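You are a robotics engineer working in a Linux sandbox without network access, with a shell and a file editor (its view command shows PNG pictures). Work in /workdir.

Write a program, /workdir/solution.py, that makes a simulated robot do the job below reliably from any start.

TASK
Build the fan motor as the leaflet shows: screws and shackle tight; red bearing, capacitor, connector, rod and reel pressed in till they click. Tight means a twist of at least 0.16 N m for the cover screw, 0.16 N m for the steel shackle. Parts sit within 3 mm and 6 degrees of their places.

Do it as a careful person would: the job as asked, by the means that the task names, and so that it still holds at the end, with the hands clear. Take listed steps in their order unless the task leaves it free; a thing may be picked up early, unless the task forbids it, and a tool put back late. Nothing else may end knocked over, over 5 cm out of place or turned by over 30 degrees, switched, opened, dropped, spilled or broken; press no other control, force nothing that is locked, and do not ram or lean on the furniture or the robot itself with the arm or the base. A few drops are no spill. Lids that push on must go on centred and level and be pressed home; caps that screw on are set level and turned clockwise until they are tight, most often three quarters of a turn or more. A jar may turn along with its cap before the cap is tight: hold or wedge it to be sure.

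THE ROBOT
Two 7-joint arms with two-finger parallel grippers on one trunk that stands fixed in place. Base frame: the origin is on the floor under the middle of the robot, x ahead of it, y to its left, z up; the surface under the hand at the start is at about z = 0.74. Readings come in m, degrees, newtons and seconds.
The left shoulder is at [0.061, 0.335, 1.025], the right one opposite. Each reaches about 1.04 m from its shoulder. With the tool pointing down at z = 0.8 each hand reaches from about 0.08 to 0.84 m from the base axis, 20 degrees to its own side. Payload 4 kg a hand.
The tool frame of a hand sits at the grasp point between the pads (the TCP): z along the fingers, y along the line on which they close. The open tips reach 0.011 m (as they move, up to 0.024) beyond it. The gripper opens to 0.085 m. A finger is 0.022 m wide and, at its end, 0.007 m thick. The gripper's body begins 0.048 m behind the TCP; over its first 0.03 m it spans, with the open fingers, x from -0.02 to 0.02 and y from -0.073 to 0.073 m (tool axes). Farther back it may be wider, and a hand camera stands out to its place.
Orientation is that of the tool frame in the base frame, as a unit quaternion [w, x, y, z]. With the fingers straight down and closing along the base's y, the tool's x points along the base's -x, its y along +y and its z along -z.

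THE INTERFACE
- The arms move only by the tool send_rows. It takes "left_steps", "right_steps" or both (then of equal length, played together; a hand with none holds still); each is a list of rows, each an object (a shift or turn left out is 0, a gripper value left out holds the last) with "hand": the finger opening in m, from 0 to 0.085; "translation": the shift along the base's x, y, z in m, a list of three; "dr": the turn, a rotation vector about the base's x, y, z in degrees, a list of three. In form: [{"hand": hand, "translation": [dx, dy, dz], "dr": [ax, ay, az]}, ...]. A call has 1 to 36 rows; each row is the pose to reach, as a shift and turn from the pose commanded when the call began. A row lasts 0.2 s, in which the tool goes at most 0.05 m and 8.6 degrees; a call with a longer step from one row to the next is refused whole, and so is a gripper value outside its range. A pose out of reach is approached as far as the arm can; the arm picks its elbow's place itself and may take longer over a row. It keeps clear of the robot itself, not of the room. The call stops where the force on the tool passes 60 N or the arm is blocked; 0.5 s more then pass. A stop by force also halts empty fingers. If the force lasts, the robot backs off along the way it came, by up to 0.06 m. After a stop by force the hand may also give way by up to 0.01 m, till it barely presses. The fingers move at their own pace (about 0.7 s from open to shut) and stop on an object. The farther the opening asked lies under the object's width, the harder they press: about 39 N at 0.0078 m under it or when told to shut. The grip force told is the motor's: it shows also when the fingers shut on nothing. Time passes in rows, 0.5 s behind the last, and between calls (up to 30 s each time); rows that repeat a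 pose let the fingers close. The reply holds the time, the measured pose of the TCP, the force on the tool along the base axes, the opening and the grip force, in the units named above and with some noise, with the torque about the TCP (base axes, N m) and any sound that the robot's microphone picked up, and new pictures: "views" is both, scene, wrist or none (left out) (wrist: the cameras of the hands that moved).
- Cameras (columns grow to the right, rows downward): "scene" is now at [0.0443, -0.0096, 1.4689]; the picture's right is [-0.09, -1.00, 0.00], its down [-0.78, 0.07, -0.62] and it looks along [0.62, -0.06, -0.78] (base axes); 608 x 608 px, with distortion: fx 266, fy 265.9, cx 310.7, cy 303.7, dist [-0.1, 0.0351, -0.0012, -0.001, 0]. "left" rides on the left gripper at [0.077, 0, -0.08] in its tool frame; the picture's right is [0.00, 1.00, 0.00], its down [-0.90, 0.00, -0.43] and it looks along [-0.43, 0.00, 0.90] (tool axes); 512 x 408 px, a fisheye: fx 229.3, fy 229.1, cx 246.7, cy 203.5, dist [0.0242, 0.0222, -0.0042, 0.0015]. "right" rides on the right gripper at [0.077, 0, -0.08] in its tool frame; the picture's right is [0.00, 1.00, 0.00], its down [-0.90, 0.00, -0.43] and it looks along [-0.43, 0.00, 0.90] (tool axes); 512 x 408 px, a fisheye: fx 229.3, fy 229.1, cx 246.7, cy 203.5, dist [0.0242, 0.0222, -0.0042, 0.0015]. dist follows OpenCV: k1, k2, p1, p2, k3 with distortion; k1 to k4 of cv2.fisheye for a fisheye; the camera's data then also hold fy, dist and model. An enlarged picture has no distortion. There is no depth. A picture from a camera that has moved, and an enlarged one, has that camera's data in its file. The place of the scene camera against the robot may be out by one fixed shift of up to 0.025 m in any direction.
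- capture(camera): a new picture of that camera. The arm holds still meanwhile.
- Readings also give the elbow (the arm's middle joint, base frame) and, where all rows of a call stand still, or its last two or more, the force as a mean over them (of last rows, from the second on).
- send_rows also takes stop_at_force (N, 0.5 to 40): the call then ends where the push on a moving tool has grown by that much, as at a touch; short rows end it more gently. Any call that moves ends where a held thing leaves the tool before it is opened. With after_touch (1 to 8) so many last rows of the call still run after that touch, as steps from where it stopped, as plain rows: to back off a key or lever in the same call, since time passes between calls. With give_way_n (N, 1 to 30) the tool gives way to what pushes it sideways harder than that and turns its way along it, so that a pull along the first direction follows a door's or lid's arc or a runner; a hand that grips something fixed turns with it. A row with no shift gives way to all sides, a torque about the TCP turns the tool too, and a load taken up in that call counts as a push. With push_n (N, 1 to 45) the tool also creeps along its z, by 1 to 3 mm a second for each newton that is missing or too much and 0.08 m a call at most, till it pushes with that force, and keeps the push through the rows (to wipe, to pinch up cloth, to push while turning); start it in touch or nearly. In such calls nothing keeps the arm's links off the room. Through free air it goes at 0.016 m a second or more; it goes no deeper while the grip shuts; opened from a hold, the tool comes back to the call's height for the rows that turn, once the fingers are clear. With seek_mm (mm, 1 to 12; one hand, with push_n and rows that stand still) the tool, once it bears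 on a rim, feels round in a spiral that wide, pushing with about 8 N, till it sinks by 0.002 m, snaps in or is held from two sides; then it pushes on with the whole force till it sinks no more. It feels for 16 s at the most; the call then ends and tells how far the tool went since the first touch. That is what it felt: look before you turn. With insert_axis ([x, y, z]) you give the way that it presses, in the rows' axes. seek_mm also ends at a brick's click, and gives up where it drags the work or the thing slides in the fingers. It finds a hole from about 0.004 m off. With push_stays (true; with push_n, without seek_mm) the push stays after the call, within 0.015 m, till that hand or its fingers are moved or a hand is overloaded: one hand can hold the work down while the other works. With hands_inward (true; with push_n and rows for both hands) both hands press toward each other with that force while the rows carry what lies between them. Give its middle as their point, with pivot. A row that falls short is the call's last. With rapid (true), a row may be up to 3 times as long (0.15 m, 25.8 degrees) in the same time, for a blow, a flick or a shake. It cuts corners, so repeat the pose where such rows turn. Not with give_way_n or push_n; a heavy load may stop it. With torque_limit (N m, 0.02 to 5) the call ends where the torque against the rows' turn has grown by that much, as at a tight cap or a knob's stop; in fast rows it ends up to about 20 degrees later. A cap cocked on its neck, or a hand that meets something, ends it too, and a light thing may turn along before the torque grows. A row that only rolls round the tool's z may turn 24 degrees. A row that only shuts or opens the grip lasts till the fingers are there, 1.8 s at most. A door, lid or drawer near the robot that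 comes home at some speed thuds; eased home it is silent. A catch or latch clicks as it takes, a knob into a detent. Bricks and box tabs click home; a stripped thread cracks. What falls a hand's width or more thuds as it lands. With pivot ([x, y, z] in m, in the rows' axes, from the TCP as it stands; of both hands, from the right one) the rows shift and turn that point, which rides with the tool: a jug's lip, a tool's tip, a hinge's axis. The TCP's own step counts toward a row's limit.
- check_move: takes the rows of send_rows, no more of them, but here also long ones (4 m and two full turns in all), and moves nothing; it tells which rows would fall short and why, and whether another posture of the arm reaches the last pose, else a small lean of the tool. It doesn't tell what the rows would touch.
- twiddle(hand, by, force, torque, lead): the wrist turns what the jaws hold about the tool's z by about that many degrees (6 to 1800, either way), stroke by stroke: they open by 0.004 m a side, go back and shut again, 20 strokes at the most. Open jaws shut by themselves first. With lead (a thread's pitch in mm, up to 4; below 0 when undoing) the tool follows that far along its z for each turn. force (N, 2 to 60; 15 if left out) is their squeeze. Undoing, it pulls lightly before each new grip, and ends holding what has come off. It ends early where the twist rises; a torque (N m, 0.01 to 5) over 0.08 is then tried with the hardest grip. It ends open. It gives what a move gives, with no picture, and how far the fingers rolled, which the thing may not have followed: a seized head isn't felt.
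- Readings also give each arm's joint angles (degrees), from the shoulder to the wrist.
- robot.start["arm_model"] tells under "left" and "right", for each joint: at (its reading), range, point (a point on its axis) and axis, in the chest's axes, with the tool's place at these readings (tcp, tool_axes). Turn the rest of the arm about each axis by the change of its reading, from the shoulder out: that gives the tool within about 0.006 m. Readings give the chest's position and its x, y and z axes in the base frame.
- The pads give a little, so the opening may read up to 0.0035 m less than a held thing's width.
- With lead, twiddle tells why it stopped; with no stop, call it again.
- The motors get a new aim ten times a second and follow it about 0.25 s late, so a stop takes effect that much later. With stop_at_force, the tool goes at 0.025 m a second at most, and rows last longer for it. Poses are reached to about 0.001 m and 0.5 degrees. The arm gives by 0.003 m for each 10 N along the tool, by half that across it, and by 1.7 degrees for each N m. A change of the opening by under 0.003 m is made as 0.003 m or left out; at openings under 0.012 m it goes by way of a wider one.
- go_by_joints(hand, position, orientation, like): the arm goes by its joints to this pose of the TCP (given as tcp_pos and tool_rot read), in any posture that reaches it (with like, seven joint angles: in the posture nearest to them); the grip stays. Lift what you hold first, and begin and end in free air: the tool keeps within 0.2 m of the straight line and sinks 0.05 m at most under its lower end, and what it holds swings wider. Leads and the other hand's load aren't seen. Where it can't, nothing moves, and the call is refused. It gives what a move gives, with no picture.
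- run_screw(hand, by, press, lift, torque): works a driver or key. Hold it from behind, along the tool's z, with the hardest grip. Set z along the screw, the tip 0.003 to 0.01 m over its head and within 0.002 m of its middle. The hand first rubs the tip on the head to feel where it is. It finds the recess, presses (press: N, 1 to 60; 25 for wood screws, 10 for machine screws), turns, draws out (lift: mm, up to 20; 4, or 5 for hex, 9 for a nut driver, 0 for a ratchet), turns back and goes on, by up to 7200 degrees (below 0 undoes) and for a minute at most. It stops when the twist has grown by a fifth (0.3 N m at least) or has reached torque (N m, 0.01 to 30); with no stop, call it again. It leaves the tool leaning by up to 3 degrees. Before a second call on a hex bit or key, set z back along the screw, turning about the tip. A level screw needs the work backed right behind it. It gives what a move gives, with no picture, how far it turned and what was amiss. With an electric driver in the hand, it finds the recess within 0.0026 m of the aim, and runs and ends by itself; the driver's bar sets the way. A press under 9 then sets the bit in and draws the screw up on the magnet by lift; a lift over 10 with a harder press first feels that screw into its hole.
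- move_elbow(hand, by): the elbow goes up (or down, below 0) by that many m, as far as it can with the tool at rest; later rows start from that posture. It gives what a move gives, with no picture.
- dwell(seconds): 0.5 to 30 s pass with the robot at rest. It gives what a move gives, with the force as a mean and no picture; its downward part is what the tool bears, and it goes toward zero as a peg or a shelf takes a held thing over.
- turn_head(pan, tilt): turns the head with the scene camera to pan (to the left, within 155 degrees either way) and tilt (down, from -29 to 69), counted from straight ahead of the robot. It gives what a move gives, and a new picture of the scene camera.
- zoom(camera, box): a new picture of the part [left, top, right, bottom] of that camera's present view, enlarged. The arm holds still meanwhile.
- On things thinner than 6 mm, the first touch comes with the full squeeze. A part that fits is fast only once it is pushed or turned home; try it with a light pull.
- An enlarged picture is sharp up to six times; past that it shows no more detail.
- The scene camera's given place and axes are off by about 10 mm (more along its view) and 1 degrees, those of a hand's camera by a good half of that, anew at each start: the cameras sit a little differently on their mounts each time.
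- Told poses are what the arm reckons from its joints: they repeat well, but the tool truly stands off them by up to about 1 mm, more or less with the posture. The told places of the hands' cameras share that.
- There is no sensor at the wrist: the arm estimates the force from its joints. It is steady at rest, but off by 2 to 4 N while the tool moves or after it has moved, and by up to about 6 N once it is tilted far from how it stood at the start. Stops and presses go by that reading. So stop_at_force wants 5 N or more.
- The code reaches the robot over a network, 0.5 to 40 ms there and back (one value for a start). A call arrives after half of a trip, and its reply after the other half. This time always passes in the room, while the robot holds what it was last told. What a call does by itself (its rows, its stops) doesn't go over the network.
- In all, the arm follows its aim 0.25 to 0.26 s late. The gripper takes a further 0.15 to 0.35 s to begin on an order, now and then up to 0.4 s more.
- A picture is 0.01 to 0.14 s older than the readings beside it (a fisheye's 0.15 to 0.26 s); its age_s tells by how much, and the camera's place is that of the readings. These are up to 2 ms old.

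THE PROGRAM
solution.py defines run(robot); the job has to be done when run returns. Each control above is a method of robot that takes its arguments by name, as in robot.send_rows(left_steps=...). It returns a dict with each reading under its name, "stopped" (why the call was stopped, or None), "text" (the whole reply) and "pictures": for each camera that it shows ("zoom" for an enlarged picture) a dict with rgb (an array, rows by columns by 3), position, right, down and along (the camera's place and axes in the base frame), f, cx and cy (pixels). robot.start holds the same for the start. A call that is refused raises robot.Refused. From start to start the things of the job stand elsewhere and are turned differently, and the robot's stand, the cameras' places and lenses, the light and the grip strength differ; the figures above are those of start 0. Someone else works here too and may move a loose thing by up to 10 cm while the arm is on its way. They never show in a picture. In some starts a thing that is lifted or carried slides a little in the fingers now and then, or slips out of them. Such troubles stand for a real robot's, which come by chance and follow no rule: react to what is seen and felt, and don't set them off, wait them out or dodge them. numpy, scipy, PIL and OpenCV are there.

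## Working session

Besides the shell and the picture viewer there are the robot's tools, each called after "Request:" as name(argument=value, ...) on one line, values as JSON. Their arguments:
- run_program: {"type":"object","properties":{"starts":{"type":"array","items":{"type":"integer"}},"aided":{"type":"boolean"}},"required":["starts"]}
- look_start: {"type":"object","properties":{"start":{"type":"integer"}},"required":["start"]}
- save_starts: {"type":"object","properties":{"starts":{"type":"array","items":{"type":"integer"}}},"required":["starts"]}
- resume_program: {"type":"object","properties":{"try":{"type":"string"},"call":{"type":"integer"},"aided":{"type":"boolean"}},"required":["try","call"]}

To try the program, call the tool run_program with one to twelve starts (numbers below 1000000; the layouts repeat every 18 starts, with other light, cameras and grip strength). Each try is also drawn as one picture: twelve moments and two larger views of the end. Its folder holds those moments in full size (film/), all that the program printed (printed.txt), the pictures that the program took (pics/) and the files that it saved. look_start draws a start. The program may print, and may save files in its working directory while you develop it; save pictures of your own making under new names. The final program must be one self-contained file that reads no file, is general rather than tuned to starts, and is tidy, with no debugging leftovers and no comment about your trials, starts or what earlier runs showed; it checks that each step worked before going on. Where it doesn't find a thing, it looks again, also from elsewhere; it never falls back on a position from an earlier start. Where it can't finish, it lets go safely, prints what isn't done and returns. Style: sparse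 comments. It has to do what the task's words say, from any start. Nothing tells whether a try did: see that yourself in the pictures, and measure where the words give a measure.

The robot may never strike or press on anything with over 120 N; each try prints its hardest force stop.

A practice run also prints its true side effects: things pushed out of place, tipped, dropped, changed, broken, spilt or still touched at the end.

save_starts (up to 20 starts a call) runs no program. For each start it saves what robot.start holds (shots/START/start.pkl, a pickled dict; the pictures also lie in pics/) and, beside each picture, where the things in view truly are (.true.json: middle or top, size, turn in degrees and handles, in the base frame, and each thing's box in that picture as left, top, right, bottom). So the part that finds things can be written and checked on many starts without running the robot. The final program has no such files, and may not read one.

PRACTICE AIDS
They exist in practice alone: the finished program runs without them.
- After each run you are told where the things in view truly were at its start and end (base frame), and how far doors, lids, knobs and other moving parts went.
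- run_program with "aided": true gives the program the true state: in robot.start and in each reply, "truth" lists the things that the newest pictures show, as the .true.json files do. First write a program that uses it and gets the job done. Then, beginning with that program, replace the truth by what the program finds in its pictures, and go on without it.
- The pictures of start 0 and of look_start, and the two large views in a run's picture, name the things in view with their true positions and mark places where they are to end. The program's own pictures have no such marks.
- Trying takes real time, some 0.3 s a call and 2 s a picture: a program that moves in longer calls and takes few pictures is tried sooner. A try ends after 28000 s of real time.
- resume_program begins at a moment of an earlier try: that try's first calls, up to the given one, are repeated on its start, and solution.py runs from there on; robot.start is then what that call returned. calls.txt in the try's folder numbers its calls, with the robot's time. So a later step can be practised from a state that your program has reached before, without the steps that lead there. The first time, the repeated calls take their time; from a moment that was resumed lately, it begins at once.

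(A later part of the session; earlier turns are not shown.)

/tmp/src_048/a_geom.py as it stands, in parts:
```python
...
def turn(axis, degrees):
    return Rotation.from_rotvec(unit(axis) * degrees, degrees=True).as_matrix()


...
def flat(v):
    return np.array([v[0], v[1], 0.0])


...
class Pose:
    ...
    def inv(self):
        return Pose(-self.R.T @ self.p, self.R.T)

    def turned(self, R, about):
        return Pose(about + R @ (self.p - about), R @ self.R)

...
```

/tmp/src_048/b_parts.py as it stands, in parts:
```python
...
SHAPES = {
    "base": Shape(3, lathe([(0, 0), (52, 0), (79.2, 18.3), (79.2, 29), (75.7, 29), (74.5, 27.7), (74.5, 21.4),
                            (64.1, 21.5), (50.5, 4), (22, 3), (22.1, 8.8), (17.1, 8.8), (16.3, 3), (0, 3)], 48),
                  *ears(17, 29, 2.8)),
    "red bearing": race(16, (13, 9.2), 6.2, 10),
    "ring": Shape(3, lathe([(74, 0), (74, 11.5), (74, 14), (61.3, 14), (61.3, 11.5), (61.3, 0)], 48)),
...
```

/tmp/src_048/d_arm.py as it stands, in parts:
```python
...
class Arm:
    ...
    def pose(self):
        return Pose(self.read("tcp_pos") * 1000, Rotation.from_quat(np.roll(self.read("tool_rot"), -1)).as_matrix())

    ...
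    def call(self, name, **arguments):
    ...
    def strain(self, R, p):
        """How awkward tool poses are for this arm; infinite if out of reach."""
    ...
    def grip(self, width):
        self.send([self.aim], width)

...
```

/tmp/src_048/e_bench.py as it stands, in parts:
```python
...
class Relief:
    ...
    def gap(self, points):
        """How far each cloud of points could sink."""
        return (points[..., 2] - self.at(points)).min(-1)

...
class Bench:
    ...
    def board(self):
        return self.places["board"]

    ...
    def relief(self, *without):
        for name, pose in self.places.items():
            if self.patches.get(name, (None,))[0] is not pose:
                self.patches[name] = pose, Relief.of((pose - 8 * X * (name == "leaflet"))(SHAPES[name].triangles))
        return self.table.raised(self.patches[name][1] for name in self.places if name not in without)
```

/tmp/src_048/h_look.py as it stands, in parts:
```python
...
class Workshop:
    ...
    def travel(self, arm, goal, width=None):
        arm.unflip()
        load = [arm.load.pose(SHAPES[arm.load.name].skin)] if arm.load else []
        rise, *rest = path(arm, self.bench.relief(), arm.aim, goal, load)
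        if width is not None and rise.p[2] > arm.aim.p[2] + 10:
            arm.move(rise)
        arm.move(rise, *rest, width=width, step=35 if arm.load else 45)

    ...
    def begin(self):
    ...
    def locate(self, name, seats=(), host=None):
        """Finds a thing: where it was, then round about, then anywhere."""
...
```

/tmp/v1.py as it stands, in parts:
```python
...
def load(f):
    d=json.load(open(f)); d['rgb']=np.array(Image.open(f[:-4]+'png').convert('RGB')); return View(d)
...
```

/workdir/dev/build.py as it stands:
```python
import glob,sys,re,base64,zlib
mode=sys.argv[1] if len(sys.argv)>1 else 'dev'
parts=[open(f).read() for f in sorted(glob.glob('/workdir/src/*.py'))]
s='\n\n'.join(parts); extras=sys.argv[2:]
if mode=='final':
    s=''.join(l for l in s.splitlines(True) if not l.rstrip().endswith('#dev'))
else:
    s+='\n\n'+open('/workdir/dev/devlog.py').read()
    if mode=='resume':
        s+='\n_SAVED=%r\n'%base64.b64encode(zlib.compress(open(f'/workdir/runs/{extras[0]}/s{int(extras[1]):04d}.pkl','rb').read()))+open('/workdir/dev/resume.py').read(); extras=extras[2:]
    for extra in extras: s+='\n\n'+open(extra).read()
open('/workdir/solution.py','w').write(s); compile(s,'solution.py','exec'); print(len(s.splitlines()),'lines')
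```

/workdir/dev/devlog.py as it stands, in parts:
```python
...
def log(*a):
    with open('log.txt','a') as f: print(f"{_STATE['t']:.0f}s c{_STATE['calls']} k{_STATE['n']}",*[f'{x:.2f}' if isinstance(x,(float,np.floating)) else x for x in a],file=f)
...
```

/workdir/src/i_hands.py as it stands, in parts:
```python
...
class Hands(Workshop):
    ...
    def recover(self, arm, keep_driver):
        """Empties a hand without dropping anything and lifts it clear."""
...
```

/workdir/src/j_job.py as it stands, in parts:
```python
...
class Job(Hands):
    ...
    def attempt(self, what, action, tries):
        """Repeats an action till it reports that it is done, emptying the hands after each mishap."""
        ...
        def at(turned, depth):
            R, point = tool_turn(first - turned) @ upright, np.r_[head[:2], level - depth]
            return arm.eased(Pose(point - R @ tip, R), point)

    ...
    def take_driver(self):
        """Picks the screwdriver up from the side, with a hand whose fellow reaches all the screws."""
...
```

```bash
cd /workdir; cat src/i_hands.py
```

```text
# ---------------------------------------------------------------- picking up and putting down

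# Poses in the tool's frame: the one believed, and the one that the picture gave when it was last taken.
Load = namedtuple("Load", "name width pose pictured")


def fit_held(view, name, expected, tool, width, search):
    """The pose of a thing between the pads, where it may have turned a little and sunk."""
    if name in SCREWS:
        return fit_held_screw(view, expected, tool)
    shape, pads = SHAPES[name], tool((finger_tip(width) - 4) * Z)
    apt = np.array([4 if name == "ring" else 1.2, 2.5 if name in ("stator", "rod") else 5, 4, 0.7, 0.4, 3])
    firm, pivot = 0.25 / (apt * np.repeat([np.radians(shape.radius), 1], 3)) ** 2, expected.inv()(pads)

    def merit(pose, slack):
        change = np.r_[rotvec(pose.R @ expected.R.T) @ tool.R, (pose(pivot) - pads) @ tool.R]
        return support([view], shape, pose, slack) - 0.02 * np.log1p((change / apt) ** 2).sum()

    starts = [expected]
    if search:
        turns = [np.eye(3)] + [turn(tool.R[:, k], a * apt[k]) for k in range(3) for a in spread(0.6, 1.2, 2, 3)[1:]]
        slid = [expected.turned(R, pads) - down * Z for R in turns for down in (0, 2, 4.5, 7, 10)]
        starts += sorted(slid, key=lambda pose: -merit(pose, 1))[:4]
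    fits = [refine([view], shape, pose, 1.5 if search else 0.6, firm, tool.R, 7, expected, pivot) for pose in starts]
    return max(fits, key=lambda pose: merit(pose, 0.3))


def fit_held_screw(view, expected, tool):
    """The pose of a screw between the pads, where it turns easily; its height is kept."""
    shape, head, across = SHAPES["screw"], 13.5 * Z, tool.R[:, 1]
    skew = np.cross(across, expected.R[:, 2])
    if norm(skew) > 0.7:
        turns = [turn(across, a) @ turn(skew, b) for a in range(-36, 37, 3) for b in spread(4, 8, 12)]
    else:
        turns = [turn(tool.R[:, 0], a) @ turn(tool.R[:, 2], b) for a, b in itertools.product(spread(5, 10, 15), repeat=2)]

    def merit(pose):
        change = np.r_[angle(pose.R[:, 2], expected.R[:, 2]), (pose(head) - expected(head)) @ tool.R]
        return support([view], shape, pose) - 0.02 * np.log1p((change / (6, 1, 0.6, 2)) ** 2).sum()

    swept = sweep(view, shape, [expected.turned(R, expected(head)) for R in turns], 3.5, 0.2)
    starts = [expected] + [pose for _, pose in swept[:12]]
    firm = (0.002, 0.002, 0.002, 0.01, 0.01, 0.5)
    return max((refine([view], shape, pose, 0.7, firm, rounds=5, pivot=head) for pose in starts), key=merit)


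def fit_driver(view, expected, grip):
    """The pose of the screwdriver, turned about the grip so that the wings of its bit match a picture."""
    shape = SHAPES["bit"]
    spun = [expected @ Pose(R=turn(Z, a)) for a in range(0, 90, 6)]
    fits = [refine([view], shape, pose, 0.6, (0.3, 0.3, 0, 0, 0, 1e3), pivot=4 * Z)
            for _, pose in sweep(view, shape, spun, 10, 0.2)[:5]]
    tip = max(fits, key=lambda pose: support([view], shape, pose)).p
    return expected.turned(swing(expected.p - grip, tip - grip), grip)


def widest_play(ground, name, tool, width, most):
    """How far each finger can open beyond a thing, with some room to spare."""
    for play in np.arange(most, 3, -1.5):
        if clearance(ground, tool.R, tool.p, width, play, slack=2)[0] > floor_margin(name) - 1:
            return play
    return 3


class Hands(Workshop):
    def plan_move(self, name, seats, drop, entry, handicaps):
        """The next move toward a seat, which may be that of a neighbour that is in the way."""
        planner = Planner(self.arms, self.bench, name, seats, drop, handicaps, self.failed[name], self.refused[name], self.used[name])
        plan = planner.plan(self.make_ready, entry)
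        self.refused[name] = planner.refused
        if plan:
            return plan
        sites = np.array([self.places[name].p, self.places["base"].p, seats[0].p])

        def away(point):
            return np.linalg.norm((sites - point)[:, :2], axis=1).min()

        near = [other for other in self.loose() if other in self.places and other not in (name, "driver")]
        for other in sorted(near, key=lambda other: away(self.places[other].p) - SHAPES[other].radius)[:4]:
            freed = Planner(self.arms, self.bench, name, seats, drop, without=other)
            if freed.options > planner.options and freed.next_move():
                self.locate(other)
                places = free_places(self.bench.relief(), self.bench.board, SHAPES[other].standing_room, 9)
                rests = [Pose(place) for place in sorted(places, key=away)[-2:]]
                plan = rests and Planner(self.arms, self.bench, other, rests, 0).plan(self.make_ready, 0)
                if plan:
                    return plan._replace(final=False)
        return planner.rough_plan(self.make_ready)

    def recheck(self, arm, name, pose, least):
        """The pose of a thing right under the hand, if it is still there."""
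        shape, point = SHAPES[name], pose(SHAPES[name].middle)
        if hidden(pose(shape.skin[::6]), arm.pose(arm.camera.p), np.concatenate(self.bench.triangles(name))).mean() > 0.85:
            return pose
        piece = self.finder.piece(arm.view(point, min(shape.radius + 14, 115)), name, point, 12)
        slid = [found for _, found in sweep(piece, shape, [pose], 5, np.clip(shape.radius / 25, 0.4, 1))]
        fits = [refine([piece], shape, start, 1.8, (1e3, 1e3, 0.01, 0, 0, 1e3)) for start in [pose] + slid]
        score, found = max(((likeness(piece, name, fit), fit) for fit in fits), key=lambda f: f[0])
        log("  recheck", name, score, found.p - pose.p)  #dev
        keep("recheck", piece, [(name, found)], before=pose)  #dev
        if score < least:
            raise Trouble(f"the {name} is no longer where it was")
        self.places[name] = found
        return found

    def pick(self, plan):
        arm, name, ground = plan.arm, plan.name, self.bench.relief(plan.name)
        tool = plan.start @ plan.grasp
        room = clearance(ground, tool.R, tool.p, plan.width, 3)[0]
        self.failed[name].append(tool.R)
        self.travel(arm, way_in(tool, 45), plan.width + 2 * widest_play(ground, name, tool, plan.width, 9))
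        pose = self.recheck(arm, name, plan.start, self.least(name) if SHAPES[name].radius > 35 else 0.8 * LIKELY)
        tool = pose @ plan.grasp
        arm.move(way_in(tool, 40))
        if all(arm.feel(way_in(tool, 3), force) > 2.5 for force in (7, 10)):
            raise Trouble(f"the fingers met something on the way to the {name}")
        arm.settle(way_in(tool, 2.5), lift=0.4)
        if room < 1.2:
            touched = arm.feel(tool - 4 * Z, 6) > 0.9
            higher = (arm.pose.p[2] - tool.p[2] + room) * touched
            log("  touch", higher, room, arm.read("wrist_force"))  #dev
            arm.move(arm.aim.at_height(tool.p[2] + higher + 1.0 - room))
            pose = self.recheck(arm, name, pose, 0.4 * LIKELY)
            arm.settle(pose @ plan.grasp + (np.clip(higher, -2.5, 2.5) + 0.5 - room) * Z, lift=0)
        else:
            arm.move(tool)
        self.close_on(arm, name, plan.width, pose)
        self.failed[name].clear()

    def lift(self, arm):
        arm.move(way_in(arm.aim, 30), step=15)

    def close_on(self, arm, name, width, pose):
        """Grips a thing and measures how it sits between the pads."""
        shape = SHAPES[name]
        arm.grip(0)
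        log("  grip", name, arm.width, width, arm.pose.p, arm.pose.R[:, 2], *told(self, name, pose))  #dev
        if not width - (4.4 if name == "driver" else 3.6) < arm.width < width + (4 if name == "ring" else 1.8):
            raise Trouble(f"the fingers did not close on the {name}")
        del self.places[name]
        view = self.sight(arm, name, pose(shape.middle), min(shape.radius + 10, 100))
        pose = refine([view], shape, pose, 2, (0.3, 0.3, 0.01, 0, 0, 100))
        pictured = fit_held(view, name, pose, arm.pose, width, False)
        pose = pictured if name in SCREWS else pose
        arm.load = Load(name, width, arm.pose.inv() @ pose, arm.pose.inv() @ pictured)
        log("  held", arm.load.pose(shape.middle), arm.load.pictured(shape.middle), pose.tilt, support([view], shape, pictured))  #dev
        keep("held", view, [(name, pose)])  #dev

    def holds(self, arm):
        return arm.load is not None and arm.width > arm.load.width - 4.5

    def gauge(self, arm):
        """Notes how far the load has slid in the fingers."""
        load, tool = arm.load, arm.pose
        if not self.holds(arm):
            raise Trouble(f"the {load.name} has left the fingers")
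        shape, expected = SHAPES[load.name], tool @ load.pictured
        view = arm.view(expected(shape.middle), min(shape.radius + 16, 100))
        found = fit_held(view, load.name, expected, tool, load.width, True)
        shift = np.linalg.norm(view.project(found(shape.skin)) - view.project(expected(shape.skin)), axis=1)
        shift = shift.mean() / view.scale(found.p)
        log("  gauge", shift, tool.inv()(found(shape.middle)) - load.pictured(shape.middle), rotvec(tool.R.T @ found.R @ load.pictured.R.T), support([view], shape, found), arm.width)  #dev
        keep("gauge", view, [(load.name, found)], before=expected)  #dev
        if shift > 0.15 or load.name in SCREWS:
            pictured = tool.inv() @ found
            arm.load = load._replace(pose=pictured @ load.pictured.inv() @ load.pose, pictured=pictured)
        log("  in hand", *told(self, load.name, arm.pose @ arm.load.pose))  #dev

    def release(self, arm, lands=None):
        load, ground = arm.load, self.bench.relief()
        arm.grip(load.width + 2 * widest_play(ground, load.name, arm.pose + 2 * Z, load.width, 6))
        self.places[load.name], arm.load = lands or arm.pose @ load.pose, None
        arm.move(way_in(arm.aim, 45), step=20)

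    def put_down(self, arm, target):
        self.travel(arm, target @ arm.load.pose.inv() + 25 * Z)
        self.gauge(arm)
        tool = target @ arm.load.pose.inv()
        arm.move(tool + 12 * Z)
        arm.feel(tool - 3 * Z, 6)
        arm.move(arm.aim + 0.6 * Z)
        log("  put", (arm.pose @ arm.load.pose).p - target.p)  #dev
        self.release(arm, target)

    def relay(self, plan):
        """Puts the load where the next grasp gets at it."""
        self.lift(plan.arm)
        if plan.target:
            self.put_down(plan.arm, plan.target)
            self.used[plan.name].append(plan.target)
        else:
            self.lay_aside(plan.arm)

    def lay_aside(self, arm):
        """Puts the load down on a free place; what would stand on end is leant over."""
        load, ground, options = arm.load, self.bench.relief(), []
        shape = SHAPES[load.name]
        on_end = arm.holds_from_behind or load.name in SCREWS and (arm.pose @ load.pose).tilt > 150
        places = free_places(ground, self.bench.board, min(shape.radius, 80), 3)
        for place, yaw, lean in itertools.product(places, range(-180, 180, 30), (-60, 60) if on_end else (0,)):
            target = Pose(R=turn(Z, yaw) @ arm.pose.R @ turn(Y, lean) @ load.pose.R)
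            target += place - target(shape.middle)
            target -= ground.gap(target(shape.skin)) * Z
            tool = target @ load.pose.inv()
            hand_down = max(-clearance(ground, tool.R, tool.p, load.width, 3)[0], 0)
            options.append((arm.strain(tool.R, tool.p) + abs(yaw) / 60 + hand_down, target + hand_down * Z))
        for cost, target in sorted(options, key=lambda option: option[0])[:5]:
            if cost < 25 and self.holds(arm) and arm.reaches([target @ load.pose.inv()]):
                with contextlib.suppress(Trouble):
                    return self.put_down(arm, target)
        if self.holds(arm) and arm.feel(arm.aim - 170 * Z) < 2:
            arm.feel(arm.aim - 170 * Z)
        if arm.load:
            self.release(arm)

    def recover(self, arm, keep_driver):
        """Empties a hand without dropping anything and lifts it clear."""
        arm.aim = arm.pose
        if arm.load and not self.holds(arm):
            shape, last = SHAPES[arm.load.name], arm.pose @ arm.load.pose
            self.places[arm.load.name] = self.bench.relief().rest(shape, last.R, last(shape.middle))
            arm.load = None
        if arm.load:
            with contextlib.suppress(Trouble):
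                self.lift(arm)
            if not (keep_driver and arm.holds_from_behind):
                self.lay_aside(arm)
        elif not arm.parked and arm.aim.p[2] < 1080:
            if arm.read("grasp_force") > 5 and arm.width > 2:
                arm.grip(arm.width + 10)
            arm.move(arm.aim - 60 * arm.aim.R[:, 2] if arm.aim.R[2, 2] > -0.45 else way_in(arm.aim, 30), step=20)
```

```bash
cd /workdir; sed -n 200,520p src/j_job.py
```

```text
        def hand_down(seat):
            tool = cover @ seat @ arm.load.pose.inv()
            return -clearance(ground, tool.R, tool.p, arm.load.width, 2, slack=0)[0] if arm.strain(tool.R, tool.p) < 9 else np.inf

        spun = [(on_cover @ Pose(R=turn(Z, a)), abs(a) / 45) for a in spread(*range(10, 91, 10))]
        on_cover = min(spun, key=lambda option: max(hand_down(option[0]), 0.7) + option[1])[0]
        enough = max(hand_down(on_cover), 1.4) + 0.5
        if enough > 5:
            raise Trouble("the fingers are in the way of the screw")
        self.sound_ear(arm, on_cover, np.cross(Z, out))
        arm.settle(cover @ on_cover @ arm.load.pose.inv() + 15 * Z)
        self.gauge(arm)
        self.measure(arm, "cover", cover(on_cover.p) + 7 * Z, 14)
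        seat = self.places["cover"] @ on_cover
        tool, ear_top = seat @ arm.load.pose.inv(), Pose(seat.p + 3 * Z, turn(Z, bearing_of(out)))
        view = self.sight(arm, "base", ear_top.p - 3 * Z, 19)
        offset = ear_offset(view, ear_top)
        keep("ear", view, [("lower ear", ear_top + offset)])  #dev
        log("  ears", ear_top.R.T @ offset)  #dev
        entry = tool + offset * 0.4 / max(norm(offset), 0.4)
        arm.settle(entry + 9.5 * Z, lift=0.5)
        if all(arm.feel(entry + 4.4 * Z, force) > 1.2 for force in (7, 11)):
            log("  missed", arm.pose.p - tool.p)  #dev
            return False
        for hop in [(0, 0), *circle_of(6, 1.2, bearing_of(out)), *circle_of(6, 2.2, bearing_of(out) + 30)]:
            over = tool + offset + np.r_[hop, 4.5]
            arm.move(arm.aim.at_height(over.p[2]), over, step=2)
            for force in (7, 11):
                arm.feel(arm.aim.at_height(tool.p[2] - 1.5), force)
                height = arm.pose.p[2] - tool.p[2]
                log("  hop", ear_top.R.T @ np.r_[hop, 0], ear_top.R.T @ (arm.pose.p - tool.p), enough, arm.read("wrist_force"))  #dev
                if height < enough:
                    self.home |= {name} if height < 1.9 else set()
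                    return True
            if height > 5.5:
                break
        return False

    def press(self, arm, name, seat):
        """Presses a part home with the shut fingers."""
        top = np.r_[seat(SHAPES[name].middle)[:2], seat(SHAPES[name].corners)[:, 2].max()]
        ground, clicks = self.bench.relief(name), self.clicks()
        tools = [Pose(top + finger_tip(0) * Z, tool_turn(tool_yaw(arm.aim.R) + a)) for a in spread(*range(15, 181, 15))]
        tool = next((q for q in tools if clearance(ground, q.R, q.p, 0, 0, slack=2)[0] > 2 and arm.reaches([q])), None)
        if tool is None:
            raise Trouble(f"the fingers cannot press the {name}")
        self.travel(arm, tool + 14 * Z, 0)
        arm.settle(tool + 9 * Z)
        arm.feel(tool - 3 * Z)
        log("  on top", arm.pose.p - tool.p)  #dev
        for force in (25, 42):
            self.push_home(arm, name, force)
            log("  pressed", arm.pose.p - tool.p, arm.read("wrist_force"), self.clicks() - clicks)  #dev
            if self.clicks() > clicks:
                break
        arm.move(tool, tool + 45 * Z, step=20)
        arm.grip(50)

    # ------------------------------------------------------------ the shackle

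    def hold_rod(self, arm):
        """Takes the rod from the side, below the other hand, so that it cannot turn."""
        rod = self.places["rod"]
        turns = [tool_turn(-arm.sign * a, turn(Z, -arm.sign * a) @ unit((1, 0, -dip))) for a in range(30, 121, 15) for dip in (0.2, 0.35)]
        tools = sorted((Pose(rod(93 * Z) - 10 * R[:, 2], R) for R in turns), key=lambda q: arm.strain(q.R, q.p) - q.R[2, 2])
        for tool in tools:
            back = tool.R[:, 2]
            if arm.reaches([Pose(tool.p - 170 * back, arm.park.R).at_height(1060), tool - 170 * back, tool]):
                break
        else:
            raise Trouble("the other hand does not reach the rod")
        arm.move(Pose(tool.p - 170 * back, arm.park.R).at_height(1060), tool - 170 * back, tool - 70 * back, width=50)
        view = self.sight(arm, "rod", rod(100 * Z), 40)
        tool += refine([view], SHAPES["rod"], rod, 4, (1e3, 1e3, 1e3, 0.1, 0.1, 1e3)).p - rod.p
        arm.move(tool, step=20)
        arm.settle(tool)
        arm.grip(0)
        log("  rod held", arm.width, arm.read("wrist_force"), back, arm.read("joint angles"))  #dev

    def wind_shackle(self, arm):
        """Turns the shackle clockwise, with a new grip after each stroke, till the torque stops it three times at one angle."""
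        start = arm.pose @ arm.load.pose
        axis, width, stops, total = start.p, arm.load.width, 0, 0
        for _ in range(30):
            by, pace, roll = (44, 4, arm.roll) if stops else (np.clip(arm.roll + 125, 8, 270), 8, arm.roll)
            rows = [arm.aim.turned(turn(Z, -a), axis) - (0.8 + 1.75 * a / 360) * Z for a in np.linspace(0, by, int(by / pace) + 2)]
            stopped = arm.send(rows + rows[-1:], torque_limit=0.9 * TIGHT)["stopped"]
            log("  stroke", by, roll - arm.roll, total, (arm.pose @ arm.load.pose).p - start.p, stopped and stopped[:40], arm.read("wrist_force"), arm.read("torque")[2], arm.roll, *told(self, "shackle", arm.pose @ arm.load.pose))  #dev
            total += roll - arm.roll
            stops = 1 + stops * (roll - arm.roll < 20) if "torque" in (stopped or "") else 0
            if stops == 3 or stops and total > SHACKLE_TURNS * 360 + 200:
                return
            held = arm.pose + flat(axis - arm.pose(arm.load.pose.p))
            arm.send([held], 56)
            if arm.roll < -55:
                arm.send([held.turned(turn(Z, a), axis) for a in np.linspace(7.5, 180, 24)])
            arm.grip(0)
            if not width - 3.6 < arm.width < width + 3:
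                raise Trouble("the shackle has left the stud")
        raise Trouble("the shackle does not get tight")

    def screw_on_shackle(self, arm):
        holder = self.other(arm)
        try:
            self.hold_rod(holder)
            self.wind_shackle(arm)
        finally:
            if not holder.parked:
                holder.grip(50)
                holder.move(holder.aim - 170 * holder.aim.R[:, 2])
                holder.move(Pose(holder.aim.p, holder.park.R).at_height(1060), holder.park)
            self.release(arm)

    # ------------------------------------------------------------ the screws

    def hand_over(self, giver, toward, grasp=None):
        """Passes the screwdriver to the other hand, which takes it with this grasp or else from behind."""
        taker, shape, axis = self.other(giver), SHAPES["driver"], unit((0, toward, 1))
        R = tool_turn(90 * toward, axis * (1, 1, -1)) @ GRASPS["driver"].R[0].T
        planned = Pose(self.bench.board((-40, -170 * toward, 230)) - 124 * axis, R)
        grasp = grasp or Pose(180 * Z, R.T @ tool_turn(180, -axis))
        self.travel(giver, planned @ giver.load.pose.inv())
        driver, R = giver.pose @ giver.load.pose, R @ grasp.R
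        tool = planned @ grasp + driver(grasp.p[2] * Z) - planned(grasp.p[2] * Z)
        for back, reach in ((130, 0), (55, 5), (15, 2)):
            taker.move(tool - back * R[:, 2], width=56)
            if not reach:
                continue
            view = taker.view(driver(140 * Z), 60).around(driver(140 * Z), 120, [giver.pose(hand_triangles(giver.width))])
            found = refine([view], shape, driver, reach, (0.3, 0.3, 1e3, 0.1, 0.1, 3), driver.R, 9)
            log("  handover", found(grasp.p) - driver(grasp.p), support([view], shape, found))  #dev
            keep("handover", view, [("driver", found)], before=driver)  #dev
            tool += found(grasp.p[2] * Z) - driver(grasp.p[2] * Z)
            driver = found
        taker.settle(tool)
        taker.grip(0)
        log("  taken", taker.width, taker.read("wrist_force"), giver.read("wrist_force"))  #dev
        if not 22 < taker.width < 36 or not self.holds(giver):
            raise Trouble("the other hand missed the screwdriver")
        giver.grip(56)
        held = taker.pose.inv() @ driver
        giver.load, taker.load = None, Load("driver", taker.width, held, held)
        giver.move(giver.aim - 110 * giver.aim.R[:, 2])
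        giver.move(Pose(giver.aim.p, tool_turn(tool_yaw(giver.aim.R))) + 60 * giver.sign * Y, giver.park)
        return taker

    def find_tip(self, arm):
        held = arm.load.pose
        view = arm.view(arm.pose(held(8 * Z)), 26)
        held = arm.pose.inv() @ fit_driver(view, arm.pose @ held, arm.pose.p)
        arm.load = arm.load._replace(pose=held, pictured=held)
        log("  tip", held.p)  #dev
        keep("tip", view, [("driver", arm.pose @ held)])  #dev

    def aim_driver(self, arm, name):
        """Finds the driver's tip, by sight and by a touch on the cover, and returns the middle of the screw's head."""
        def over(point):
            R = tool_turn(bearing_of(point - arm.shoulder) + 180) @ swing(arm.load.pose.R[:, 2], -Z)
            return arm.eased(Pose(point - R @ arm.load.pose.p, R), point)

        def plain():
            cover = self.places["cover"]
            return cover.p + 45 * turn(Z, 15) @ unit(flat(self.places[name].p - cover.p)) + 24.2 * Z

        self.travel(arm, over(plain() + 20 * Z))
        self.find_tip(arm)
        self.measure_motor(arm)
        arm.move(over(plain() + 14 * Z))
        if not self.holds(arm) or min(arm.feel(over(plain() - 14 * Z)) for _ in range(2)) < 1:
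            raise Trouble("the screwdriver is not where it was in the fingers")
        held = arm.load.pose @ Pose((plain() - arm.pose(arm.load.pose.p))[2] * Z)
        log("  sounded", held.p - arm.load.pose.p, arm.read("wrist_force"))  #dev
        arm.load = arm.load._replace(pose=held)
        arm.move(arm.aim + 7 * Z)
        self.find_tip(arm)
        arm.move(over(self.places[name].p + 40 * Z))
        self.measure_motor(arm)
        self.measure(arm, name, self.places[name](14 * Z), 20)
        return self.places[name](SHAPES[name].high[2] * Z)

    def drive(self, arm, name):
        """Turns a screw in till the torque stops it three times in a row; False if the bit needs setting in anew."""
        head = self.aim_driver(arm, name)
        tip, upright = arm.load.pose.p, swing(arm.load.pose.R[:, 2], -Z)
        first = tool_yaw(arm.pose.R) + 136 - arm.roll
        level = self.places["cover"].p[2] + EARS[0].p[2] + SHAPES[name].high[2]

        def at(turned, depth):
            R, point = tool_turn(first - turned) @ upright, np.r_[head[:2], level - depth]
            return arm.eased(Pose(point - R @ tip, R), point)

        def stroke(angles, pressed):
            """Presses the bit in and turns it; returns whether the torque stopped it, and at which angle it stands."""
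            arm.send([at(angles[0], pressed - above) for above in (5, 2.5, 0, 0)])
            rows = [at(a, pressed + 0.002 * (a - angles[0])) for a in angles[1:]]
            stopped = arm.send(rows, torque_limit=TIGHT)["stopped"]
            log("  stroke", arm.pose(tip) - head, arm.pose(tip)[2] - level, angles[0], wrap(first - tool_yaw(arm.pose.R @ upright.T) - 135) + 135, arm.read("wrist_force"), arm.read("torque")[2], stopped and stopped[:20], *told(self, name, self.places[name])[-1:])  #dev
            return "torque" in (stopped or ""), wrap(first - tool_yaw(arm.pose.R @ upright.T) - 135) + 135

        arm.move(at(0, -8))
        arm.settle(at(0, level - head[2] - 3))
        arm.feel(at(0, 9), 6)
        depths, gains, start, tight = [level - arm.pose(tip)[2]], [], 0, False
        sunk = max(depths[0] - 2.8, 0)
        log("  on head", arm.pose(tip) - head, -depths[0], arm.roll, arm.read("wrist_force"))  #dev
        arm.move(arm.aim + 4 * Z)
        arm.settle(at(0, depths[0] - 3), lift=0.5)
        for _ in range(16):
            pressed = max(depths[-2:]) + (5.5 if depths[1:] else 7)
            stopped, turned = stroke(np.linspace(start, 272.4, int((272.4 - start) / 8.4) + 2), pressed)
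            depth, aside = level - arm.pose(tip)[2], norm(flat(arm.pose(tip) - head))
            if depth > min(pressed - 1, 9.7) or aside > 4.5 or not self.holds(arm):
                break
            gain = np.clip(depth - depths[-1], 0, 0.9)
            sunk, gains = max(sunk + gain, depth - 2.8), gains + [gain] * bool(turned - start > 140)
            depths.append(depth)
            for confirmed in range(2 * stopped):
                stopped, turned = stroke(np.arange(turned - 4, min(turned + 45, 308), 4), max(depths[-2:]) + 5.5)
                tight = stopped and confirmed > 0
                if not stopped:
                    break
            if tight or not stopped and len(gains) > 3 and sum(gains[-3:]) < 0.6:
                break
            start, drawn = (turned + 8) % 90 - 10, depth - 6
            back = np.linspace(turned - 1, start, int((turned - start) / 8.4) + 2)
            arm.send([at(turned - 1, drawn + 3)] + [at(a, drawn) for a in back])
        arm.move(arm.aim + 25 * Z, step=15)
        self.places[name] = self.places[name].at_height(level - SHAPES[name].high[2] - min(sunk, SCREW_TRAVEL))
        log("  driven", tight, sunk)  #dev
        return tight and sunk > SCREW_TRAVEL - 1.7

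    def take_driver(self):
        """Picks the screwdriver up from the side, with a hand whose fellow reaches all the screws."""
        self.locate("driver")
        rest = self.driver_rest or levelled("driver", self.places["driver"])
        hovering = np.array([self.places["cover"](ear.p) + 200 * Z for ear in EARS])
        handicaps = [30 * (self.other(arm).posture(DOWN, hovering).distance.max() > 745) for arm in self.arms]
        plan = self.plan_move("driver", [rest], 0, 0, handicaps)
        log("plan driver", plan.arm.side, plan.final, handicaps, (plan.start @ plan.grasp).R[:, 2])  #dev
        self.pick(plan)
        self.driver_rest, self.driver_grasp = rest, plan.grasp
        if not plan.final:
            self.relay(plan)
            raise Trouble("the screwdriver needs another grip")
        self.lift(plan.arm)
        return plan.arm

    def holder(self):
        return next((arm for arm in self.arms if arm.load), None)

    def drive_screws(self):
        arm = self.holder() or self.take_driver()
        if not arm.holds_from_behind:
            arm = self.hand_over(arm, -arm.sign)
        for name in list(self.untight):
            if any(self.drive(arm, name) for _ in range(4)):
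                self.untight.remove(name)
        return True

    def stow_driver(self):
        """Takes the screwdriver one move nearer to where it lay; True once it is seen there."""
        arm, rest = self.holder(), self.driver_rest
        if arm is None:
            self.locate("driver")
            pose, middle = self.places["driver"], SHAPES["driver"].middle
            if norm(pose(middle) - rest(middle)) < 25 and angle(pose.R[:, 2], rest.R[:, 2]) < 14:
                return True
            arm = self.take_driver()
        if arm.holds_from_behind:
            arm = self.hand_over(arm, arm.sign, self.driver_grasp)
        self.put_down(arm, rest)
        return False

    def fit(self, steps):
        for step in steps:
            if step.name not in self.mounted:
                self.attempt(f"fitting the {step.name}", lambda: self.mount(step), 22)

    def build(self):
        self.begin()
        for _ in range(3):
            self.fit(LOWER_STEPS)
            try:
                self.attempt("tightening the screws", self.drive_screws, 10)
            finally:
                if self.driver_rest:
                    self.attempt("laying the screwdriver back", self.stow_driver, 10)
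            if not self.untight:
                return self.fit(UPPER_STEPS)
            self.mounted = [name for name in self.mounted if name not in self.untight]
            self.home -= set(self.untight)
        raise Trouble("the screws do not get tight")


def run(robot):
    job = Job(robot)
    try:
        job.build()
        print("The fan motor is built.")
    except MISHAPS as trouble:
        missing = [name for name in STEPS if name not in job.mounted]
        print(f"Giving up: {trouble}. Not fitted: {', '.join(missing)}. Not tight: {', '.join(job.untight) or 'nothing'}.")
    if job.bench:
        job.clear_hands(keep_driver=False)
        for arm in job.arms:
            with contextlib.suppress(Trouble):
                job.park(arm)
```

```bash
cd /workdir; sed -n 1,110p src/j_job.py; grep -n "def begin" -A32 src/*.py | head -60; cat /tmp/v9.py
```

```text
# ---------------------------------------------------------------- the job

# Seats are poses on the host. Entries are heights over the seat at which a part meets a narrow fit; it may be let
# go as high as drop, and a part that clicks in stands as high as proud before that.
Step = namedtuple("Step", "name host seats entries drop proud", defaults=(0, 0))
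SCREW_TRAVEL, SHACKLE_TRAVEL, SHACKLE_TURNS = 5, 5, 3
LOWER_STEPS = [
    Step("red bearing", "base", [Pose(4 * Z)], (5,), drop=3.2, proud=3),
    Step("ring", "base", [Pose(22 * Z)], (7,), drop=6),
    Step("stator", "base", [Pose(5.5 * Z)], (16, 8.5)),
    Step("spacer", "stator", [Pose(34.4 * Z)], (60,)),
    Step("blue bearing", "stator", [Pose(42.4 * Z)], (52,)),
    Step("cover", "base", [Pose(29 * Z)], (10, 1)),
    *(Step(name, "cover", EARS, (7,), drop=0.5) for name in SCREWS),
]
UPPER_STEPS = [
    Step("bracket", "stator", [Pose(53.5 * Z)], (41,)),
    *(Step(name, "bracket", [Pose((0, POCKETS[name], 9.3))], (4,), proud=2) for name in ("connector", "capacitor")),
    Step("rod", "stator", [Pose(73 * Z)], (21.5,), proud=5),
    Step("canopy", "rod", [Pose(-14.5 * Z)], (97,), drop=26),
    Step("shackle", "rod", [Pose(125.5 * Z)], (13,), proud=SHACKLE_TRAVEL),
    Step("reel", "shackle", [Pose((-18, 0, 39.5), ON_SIDE)], (28,), proud=3),
]
STEPS = {step.name: step for step in LOWER_STEPS + UPPER_STEPS}
CLICKING = [name for name, step in STEPS.items() if step.proud and name != "shackle"]
TIGHT = 0.3  # the growth of the torque at which a stroke ends, in newton metres


def misfit(name, pose, seat):
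    """How far a part is from a seat, in shares of what may pass."""
    shift = pose(SHAPES[name].middle) - seat(SHAPES[name].middle)
    tilt = min(angle(pose.R[:, 2], way * seat.R[:, 2]) for way in ((1, -1) if name == "reel" else (1,)))
    count = len(SYMMETRIES[name])
    spin = abs(wrap(pose.yaw - seat.yaw, 360 / count)) if count < 24 and name != "shackle" else 0
    limits = {"cover": (3.8, 2, 4, 1.5, 0.9), "ring": (3.2, 2.2, 4, 3.5, 5), **dict.fromkeys(SCREWS, (3, 1.7, 8, 15, 5))}
    limits = limits.get(name, (4, 2.5, 4, 9 if SHAPES[name].radius < 25 else 5, 5))
    return max(np.divide((norm(flat(shift)), shift[2], -shift[2], tilt, spin), limits))


class Job(Hands):
    def __init__(self, robot):
        super().__init__(robot)
        self.presses = Counter()
        self.untight, self.driver_rest, self.driver_grasp = list(SCREWS), None, None

    def seats(self, step):
        seats = [self.places[step.host] @ seat for seat in step.seats]
        return [seat for seat in seats if step.name not in SCREWS
                or all(norm(seat.p - self.places[name].p) > 20 for name in SCREWS if name in self.mounted)]

    def attempt(self, what, action, tries):
        """Repeats an action till it reports that it is done, emptying the hands after each mishap."""
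        for _ in range(tries):
            checkpoint(self, what)  #dev
            try:
                if action():
                    return
            except MISHAPS as trouble:
                print(f"{what}: {trouble}")
                log("TROUBLE", what, trouble)  #dev
                self.clear_hands()
        raise Trouble(f"{what} did not succeed")

    def clear_hands(self, keep_driver=True):
        for arm in sorted(self.arms, key=lambda arm: arm.load is not None):
            for _ in range(2):
                with contextlib.suppress(*MISHAPS):
                    self.recover(arm, keep_driver)
                    if self.other(arm).load:
                        self.park(arm)
                    break

    def mount(self, step):
        """Takes a part one move nearer to its seat; True once it is seen to sit there."""
        name = step.name
        if self.holder():
            raise Trouble("a hand is not empty")
        if len(self.failed[name]) % 4 == 3:
            self.places.pop(name, None)
        self.locate(name, self.seats(step), step.host)
        arm, pose = self.arm_for(self.places[name](SHAPES[name].middle)), self.places[name]
        seat = min(self.seats(step), key=lambda seat: misfit(name, pose, seat))
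        log("misfit", name, misfit(name, pose, seat), pose.p - seat.p, pose.tilt, pose.yaw - seat.yaw, name in self.home)  #dev
        in_place = misfit(name, pose - step.proud / 2 * Z, seat) <= (1.3 if name == "shackle" else 1)
        felt_home = name in self.home and misfit(name, pose, seat) <= (2.2 if name in CLICKING else 1.5)
        if felt_home or in_place and not step.proud:
            self.places[name] = Pose(seat.p, turn(Z, pose.yaw)) if name in ("cover", "bracket", "shackle") else seat
            self.mounted.append(name)
            return True
        self.home.discard(name)
        clicks = self.clicks()
        if not in_place or name == "shackle":
            handicaps = [0.6 * (other is not arm) for other in self.arms]
            plan = self.plan_move(name, self.seats(step), step.drop, step.entries[0], handicaps)
            log("plan", plan.name, plan.arm.side, plan.final, plan.width, plan.grasp.p, (plan.start @ plan.grasp).R[:, 2], *([(plan.target @ plan.grasp).R[:, 2], plan.target.p] if plan.target else ["ROUGH"]))  #dev
            arm = plan.arm
            self.pick(plan)
            if not plan.final:
                self.relay(plan)
                return False
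            if not in_place:
                self.lift(arm)
                clicks = self.clicks()
                seat = self.insert(arm, step, self.places[step.host].inv() @ plan.target)
            if name == "shackle":
                self.screw_on_shackle(arm)
                self.home.add(name)
                return False
            self.release(arm, seat)
        if step.proud and self.clicks() == clicks:
src/h_look.py:50:    def begin(self):
src/h_look.py-51-        base, scene = self.find_base()
src/h_look.py-52-        for arm, wall in zip(self.arms, ROOM):
src/h_look.py-53-            arm.room = arm.sign * (base.p[1] + wall) - 130
src/h_look.py-54-        self.bench = Bench(base @ BASE_ON_BOARD.inv())
src/h_look.py-55-        self.finder, self.places = Finder(self.bench), self.bench.places
src/h_look.py-56-        self.places["base"] = base
src/h_look.py-57-        self.find_leaflet(scene)
src/h_look.py-58-        views = self.survey(0)
src/h_look.py-59-        self.places["board"] = refine(views, SHAPES["board"], self.bench.board, 5, (1e4, 1e4, 0, 0, 0, 1e4))
src/h_look.py-60-        self.bench.find_backdrop(views)
src/h_look.py-61-        self.find_all(views)
src/h_look.py-62-
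src/h_look.py-63-    def find_base(self):
src/h_look.py-64-        """The pose of the lower cover, and the picture of the scene camera that led to it."""
src/h_look.py-65-        left, right = self.arms
src/h_look.py-66-        for pan in (0, 12, -12):
src/h_look.py-67-            for arm in self.arms:
src/h_look.py-68-                arm.move(arm.pose.at_height(arm.park.p[2]), arm.park)
src/h_look.py-69-            reply = left.call("turn_head", pan=pan, tilt=52) if pan else left.call("capture", camera="scene")
src/h_look.py-70-            scene = reply["pictures"]["scene"]
src/h_look.py-71-            with contextlib.suppress(*MISHAPS):
src/h_look.py-72-                first = self.calibrate(left, board_in_scene(scene) @ BASE_ON_BOARD)
src/h_look.py-73-                second = self.calibrate(right, first)
src/h_look.py-74-                return Pose((first.p + second.p) / 2, turn(Z, (first.yaw + second.yaw) / 2)), scene
src/h_look.py-75-        raise Trouble("the lower cover is not to be seen")
src/h_look.py-76-
src/h_look.py-77-    def calibrate(self, arm, base):
src/h_look.py-78-        """Finds how a hand's camera sits, from views all round the lower cover."""
src/h_look.py-79-        shape, views, arm.mount, arm.tint = SHAPES["base"], [], Pose(), 0
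src/h_look.py-80-        ahead = bearing_of(base.p - arm.shoulder) + 180
src/h_look.py-81-        for roll, height, lean in ((0, 290, 0), (-110, 220, 22), (-110, 108, 0), (0, 108, 0), (110, 108, 0), (110, 220, 22)):
src/h_look.py-82-            R = tool_turn(ahead + roll) @ turn(Y, lean)
import sys; sys.path.insert(0,'/workdir/dev')
from show import *
ck=sorted(glob.glob('/workdir/runs/047_start128/s*.pkl'))
job=job_at('047_start128',int(ck[len(ck)//2][-8:-4]))
places,poses=pickle.load(open('/tmp/b146.pkl','rb')); poses=[Pose(*q) for q in poses]; rest=poses.pop()
job.places.clear(); job.places.update({k:Pose(*v) for k,v in places.items()})
for a in job.arms: a.aim=a.park; a.load=None
G=GRASPS['driver']; print(len(G.cost),G.cost.round(1)[:12])
for k,q in enumerate(poses):
    job.places['driver']=q
    t=time.time(); P=Planner(job.arms,job.bench,'driver',[rest],0,(0,30))
    first,last=P.start.best(),P.seats.best()
    m=P.next_move()
    print(k,'start finite',np.isfinite(first).sum(1),first.min(1).round(1),'seat finite',np.isfinite(last).sum(1),last.min(1).round(1),'move',m and (m[0],m[1],GRASPS['driver'].p[m[1]].round(),m[2] is P.seats,m[2].given[0](SHAPES['driver'].middle).round()),len(P.rests or []),'%.1fs'%(time.time()-t),flush=True)
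print(free_places(job.bench.relief('driver'),job.bench.board,SHAPES['driver'].radius,4),SHAPES['driver'].radius,SHAPES['driver'].middle)
print('right arm refused')
for k,q in enumerate(poses):
    job.places['driver']=q
    t=time.time(); P=Planner(job.arms,job.bench,'driver',[rest],0,(0,30)); P.start.cost[1]=np.inf
    m=P.next_move(); first=P.start.best()
    print(k,np.isfinite(first).sum(1),m and (m[0],GRASPS['driver'].p[m[1]].round(),(P.start.R[P.start.choose(m[0],m[1])][:,2]).round(2),m[2] is P.seats),'%.1fs'%(time.time()-t),[(o,Planner(job.arms,job.bench,'driver',[rest],0,without=o).options-P.options) for o in ('bracket','connector','rod','shackle')] if k==0 else '')
job.places['driver']=rest
for h in ((0,0),(30,0),(0,30),(30,30)):
    P=Planner(job.arms,job.bench,'driver',[rest],0,h); m=P.next_move(); print(h,m[0],m[1],m[2] is P.seats)
```

```bash
cd /workdir; sed -n 205,380p src/g_plan.py
```

```text
            yield Pose(middle + R @ place, R), width, cost + 2 / depth


class Planner:
    """Finds a grasp that takes a thing to one of its seats, or else to a rest from which it gets there."""

    def __init__(self, arms, bench, name, seats, drop, handicaps=(0, 0), failed=(), refused=(), used=(), without=None):
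        self.arms, self.name, self.table, self.used = arms, name, GRASPS[name], used
        self.board, self.ground, self.pose = bench.board, bench.relief(name, without), bench.places[name]
        self.start = Holds(arms, name, [levelled(name, bench.places[name])], self.ground, True, watched=True)
        for R in failed:
            self.start.avoid(slice(None), R, 2)
        seated = seats[0](SHAPES[name].skin)
        rise = self.ground.widened(6).at(np.vstack([seated, seated.mean(0)])).max() + 18 - seated[:, 2].min()
        self.seats = Holds(arms, name, seats, bench.relief(name, without, FLANKED.get(name)), True, drop, rise - drop)
        self.seats.cost[:, ~self.table.final[self.seats.grasp]] = np.inf
        self.refused = list(refused)
        for side, R in refused:
            self.seats.avoid(side, R, 6)
        self.own = self.table.cost + np.array(handicaps)[:, None]
        self.rests = None
        self.options = np.isfinite(self.start.cost).sum() + np.isfinite(self.seats.cost).sum()

    def list_rests(self):
        shape, self.rests = SHAPES[self.name], []
        if self.name == "driver" and norm(self.seats.given[0].p - self.pose.p) > 30:
            self.rests.append(Holds(self.arms, self.name, self.seats.given, self.ground, True))
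        for face, span in LOOKS[self.name].faces:
            standing = face is STANDING
            places = free_places(self.ground, self.board, shape.standing_room if standing else shape.radius, 4)
            for place in places if face is not OVERTURNED else ():
                rest = Pose(place) if standing else self.ground.rest(shape, face, place)
                for yaw in range(0, span if standing else 360, 30):
                    pose = levelled(self.name, rest.turned(turn(Z, yaw), place))
                    self.rests.append(Holds(self.arms, self.name, [pose], self.ground, False))

    def toll(self, rest):
        """The cost of one more move; it grows for a rest that has been used before, lest the thing go round in circles."""
        middle = SHAPES[self.name].middle
        return 4 + 3 * sum(norm(rest(middle) - pose(middle)) < 15 and abs(rest.R[2, 2] - pose.R[2, 2]) < 0.3 for pose in self.used)

    def next_move(self):
        """The arm, the grasp and the holds at the end of the first move of the cheapest way."""
        while True:
            first, last = self.start.best() + self.own, self.seats.best()
            if self.rests is None and (first + last).min() > 7:
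                self.list_rests()
            ends = [self.seats] + (self.rests or [])
            costs, picks = np.array([end.best() for end in ends]), np.array([end.best(end.blind) for end in ends])
            onward, tolls = np.r_[0, np.full(len(ends) - 1, np.inf)], [self.toll(end.given[0]) for end in ends[1:]]
            for _ in range(3):
                after = (costs + onward[:, None, None]).min(0) + self.table.cost
                onward[1:] = tolls + (picks[1:] + after).min((1, 2), initial=np.inf)
            total = first + costs + onward[:, None, None]
            if not np.isfinite(total.min()):
                return None
            end, side, grasp = np.unravel_index(total.argmin(), total.shape)
            if ends[end].thorough:
                return side, grasp, ends[end]
            self.rests[end - 1] = Holds(self.arms, self.name, ends[end].given, self.ground, True)

    def rough_plan(self, make_ready):
        """Any pinch that gets the thing out of an awkward place."""
        options = [(cost + arm.strain(tool.R, tool.p), arm, tool, width)
                   for tool, width, cost in rough_pinches(self.name, self.pose)
                   if clearance(self.ground, tool.R, tool.p, width, 3)[0] > floor_margin(self.name) for arm in self.arms]
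        for cost, arm, tool, width in sorted(options, key=lambda option: option[0])[:25]:
            make_ready(arm)
            with contextlib.suppress(Trouble):
                if np.isfinite(cost) and arm.reaches(path(arm, self.ground, arm.aim, way_in(tool, 45)) + [tool]):
                    return Plan(arm, self.name, self.pose.inv() @ tool, width, self.pose, None, False)
        raise Trouble(f"the fingers cannot get at the {self.name}")

    def plan(self, make_ready, entry):
        for side, index, end in itertools.islice(iter(self.next_move, None), 25):
            arm, grasp = self.arms[side], Pose(self.table.p[index], self.table.R[index])
            source = self.start.choose(side, index)
            sink = end.choose(side, index, self.start.R[source])
            plan = Plan(arm, self.name, grasp, self.table.width[index], self.start.poses[self.start.pose[source]],
                        end.poses[end.pose[sink]], end is self.seats)
            make_ready(arm)
            pick, put = plan.start @ grasp, plan.target @ grasp
            corners, blame = [], (self.start, pick.R)
            try:
                corners += path(arm, self.ground, arm.aim, way_in(pick, 45)) + [pick]
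                if arm.reaches(corners):
                    blame, load = (end, put.R), [grasp.inv()(SHAPES[self.name].skin)]
                    corners += path(arm, self.ground, way_in(pick, 30), put + (entry * plan.final + 25) * Z, load) + [put]
                    if arm.reaches(corners):
                        return plan
            except Trouble:
                pass
            blame[0].avoid(side, blame[1])
            if blame[0] is self.seats:
                self.refused.append((side, put.R))
        return None
```

```bash
cd /workdir; cat > dev/x_driver.py <<'EOF'
_CAP=12*60
def _drop(self):
    arm=self.take_driver(); shape=SHAPES['driver']
    self.locate('bracket'); b=self.places['bracket']
    k=_START%4
    rest=self.driver_rest
    options=[]
    for yaw in range(-180,180,20):
        t=rest.turned(turn(Z,yaw),rest(shape.middle))
        t=t+flat(b(SHAPES['bracket'].middle)-t((124,110,135,60)[k]*Z))
        t=t-self.bench.relief().gap(t(shape.skin))*Z+12*Z
        tool=t@arm.load.pose.inv()
        inb=self.bench.board.inv()(t(np.array([[0,0,0],[0,0,190.]])))
        options.append((arm.strain(tool.R,tool.p)+self.bench.relief().at(t(np.array([[0,0,0],[0,0,40.],[0,0,170.],[0,0,190.]]))).max()/3+np.abs(inb[:,:2]).max()/100,yaw,tool))
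    tool=min(options,key=lambda o:o[0])[2]
    self.travel(arm,tool)
    log('DROP',k)
    arm.grip(70); arm.call('dwell',seconds=1); self.recover(arm,False)
def _build(self):
    self.begin()
    self.attempt('drop',lambda:_drop(self) or True,2)
    self.attempt("laying the screwdriver back", self.stow_driver, 10)
Job.build=_build
_run2=run
def run(robot):
    _run2(robot)
    raise RuntimeError('partial test build')
EOF
python3 dev/build.py dev dev/x_driver.py
```

```text
2625 lines
```

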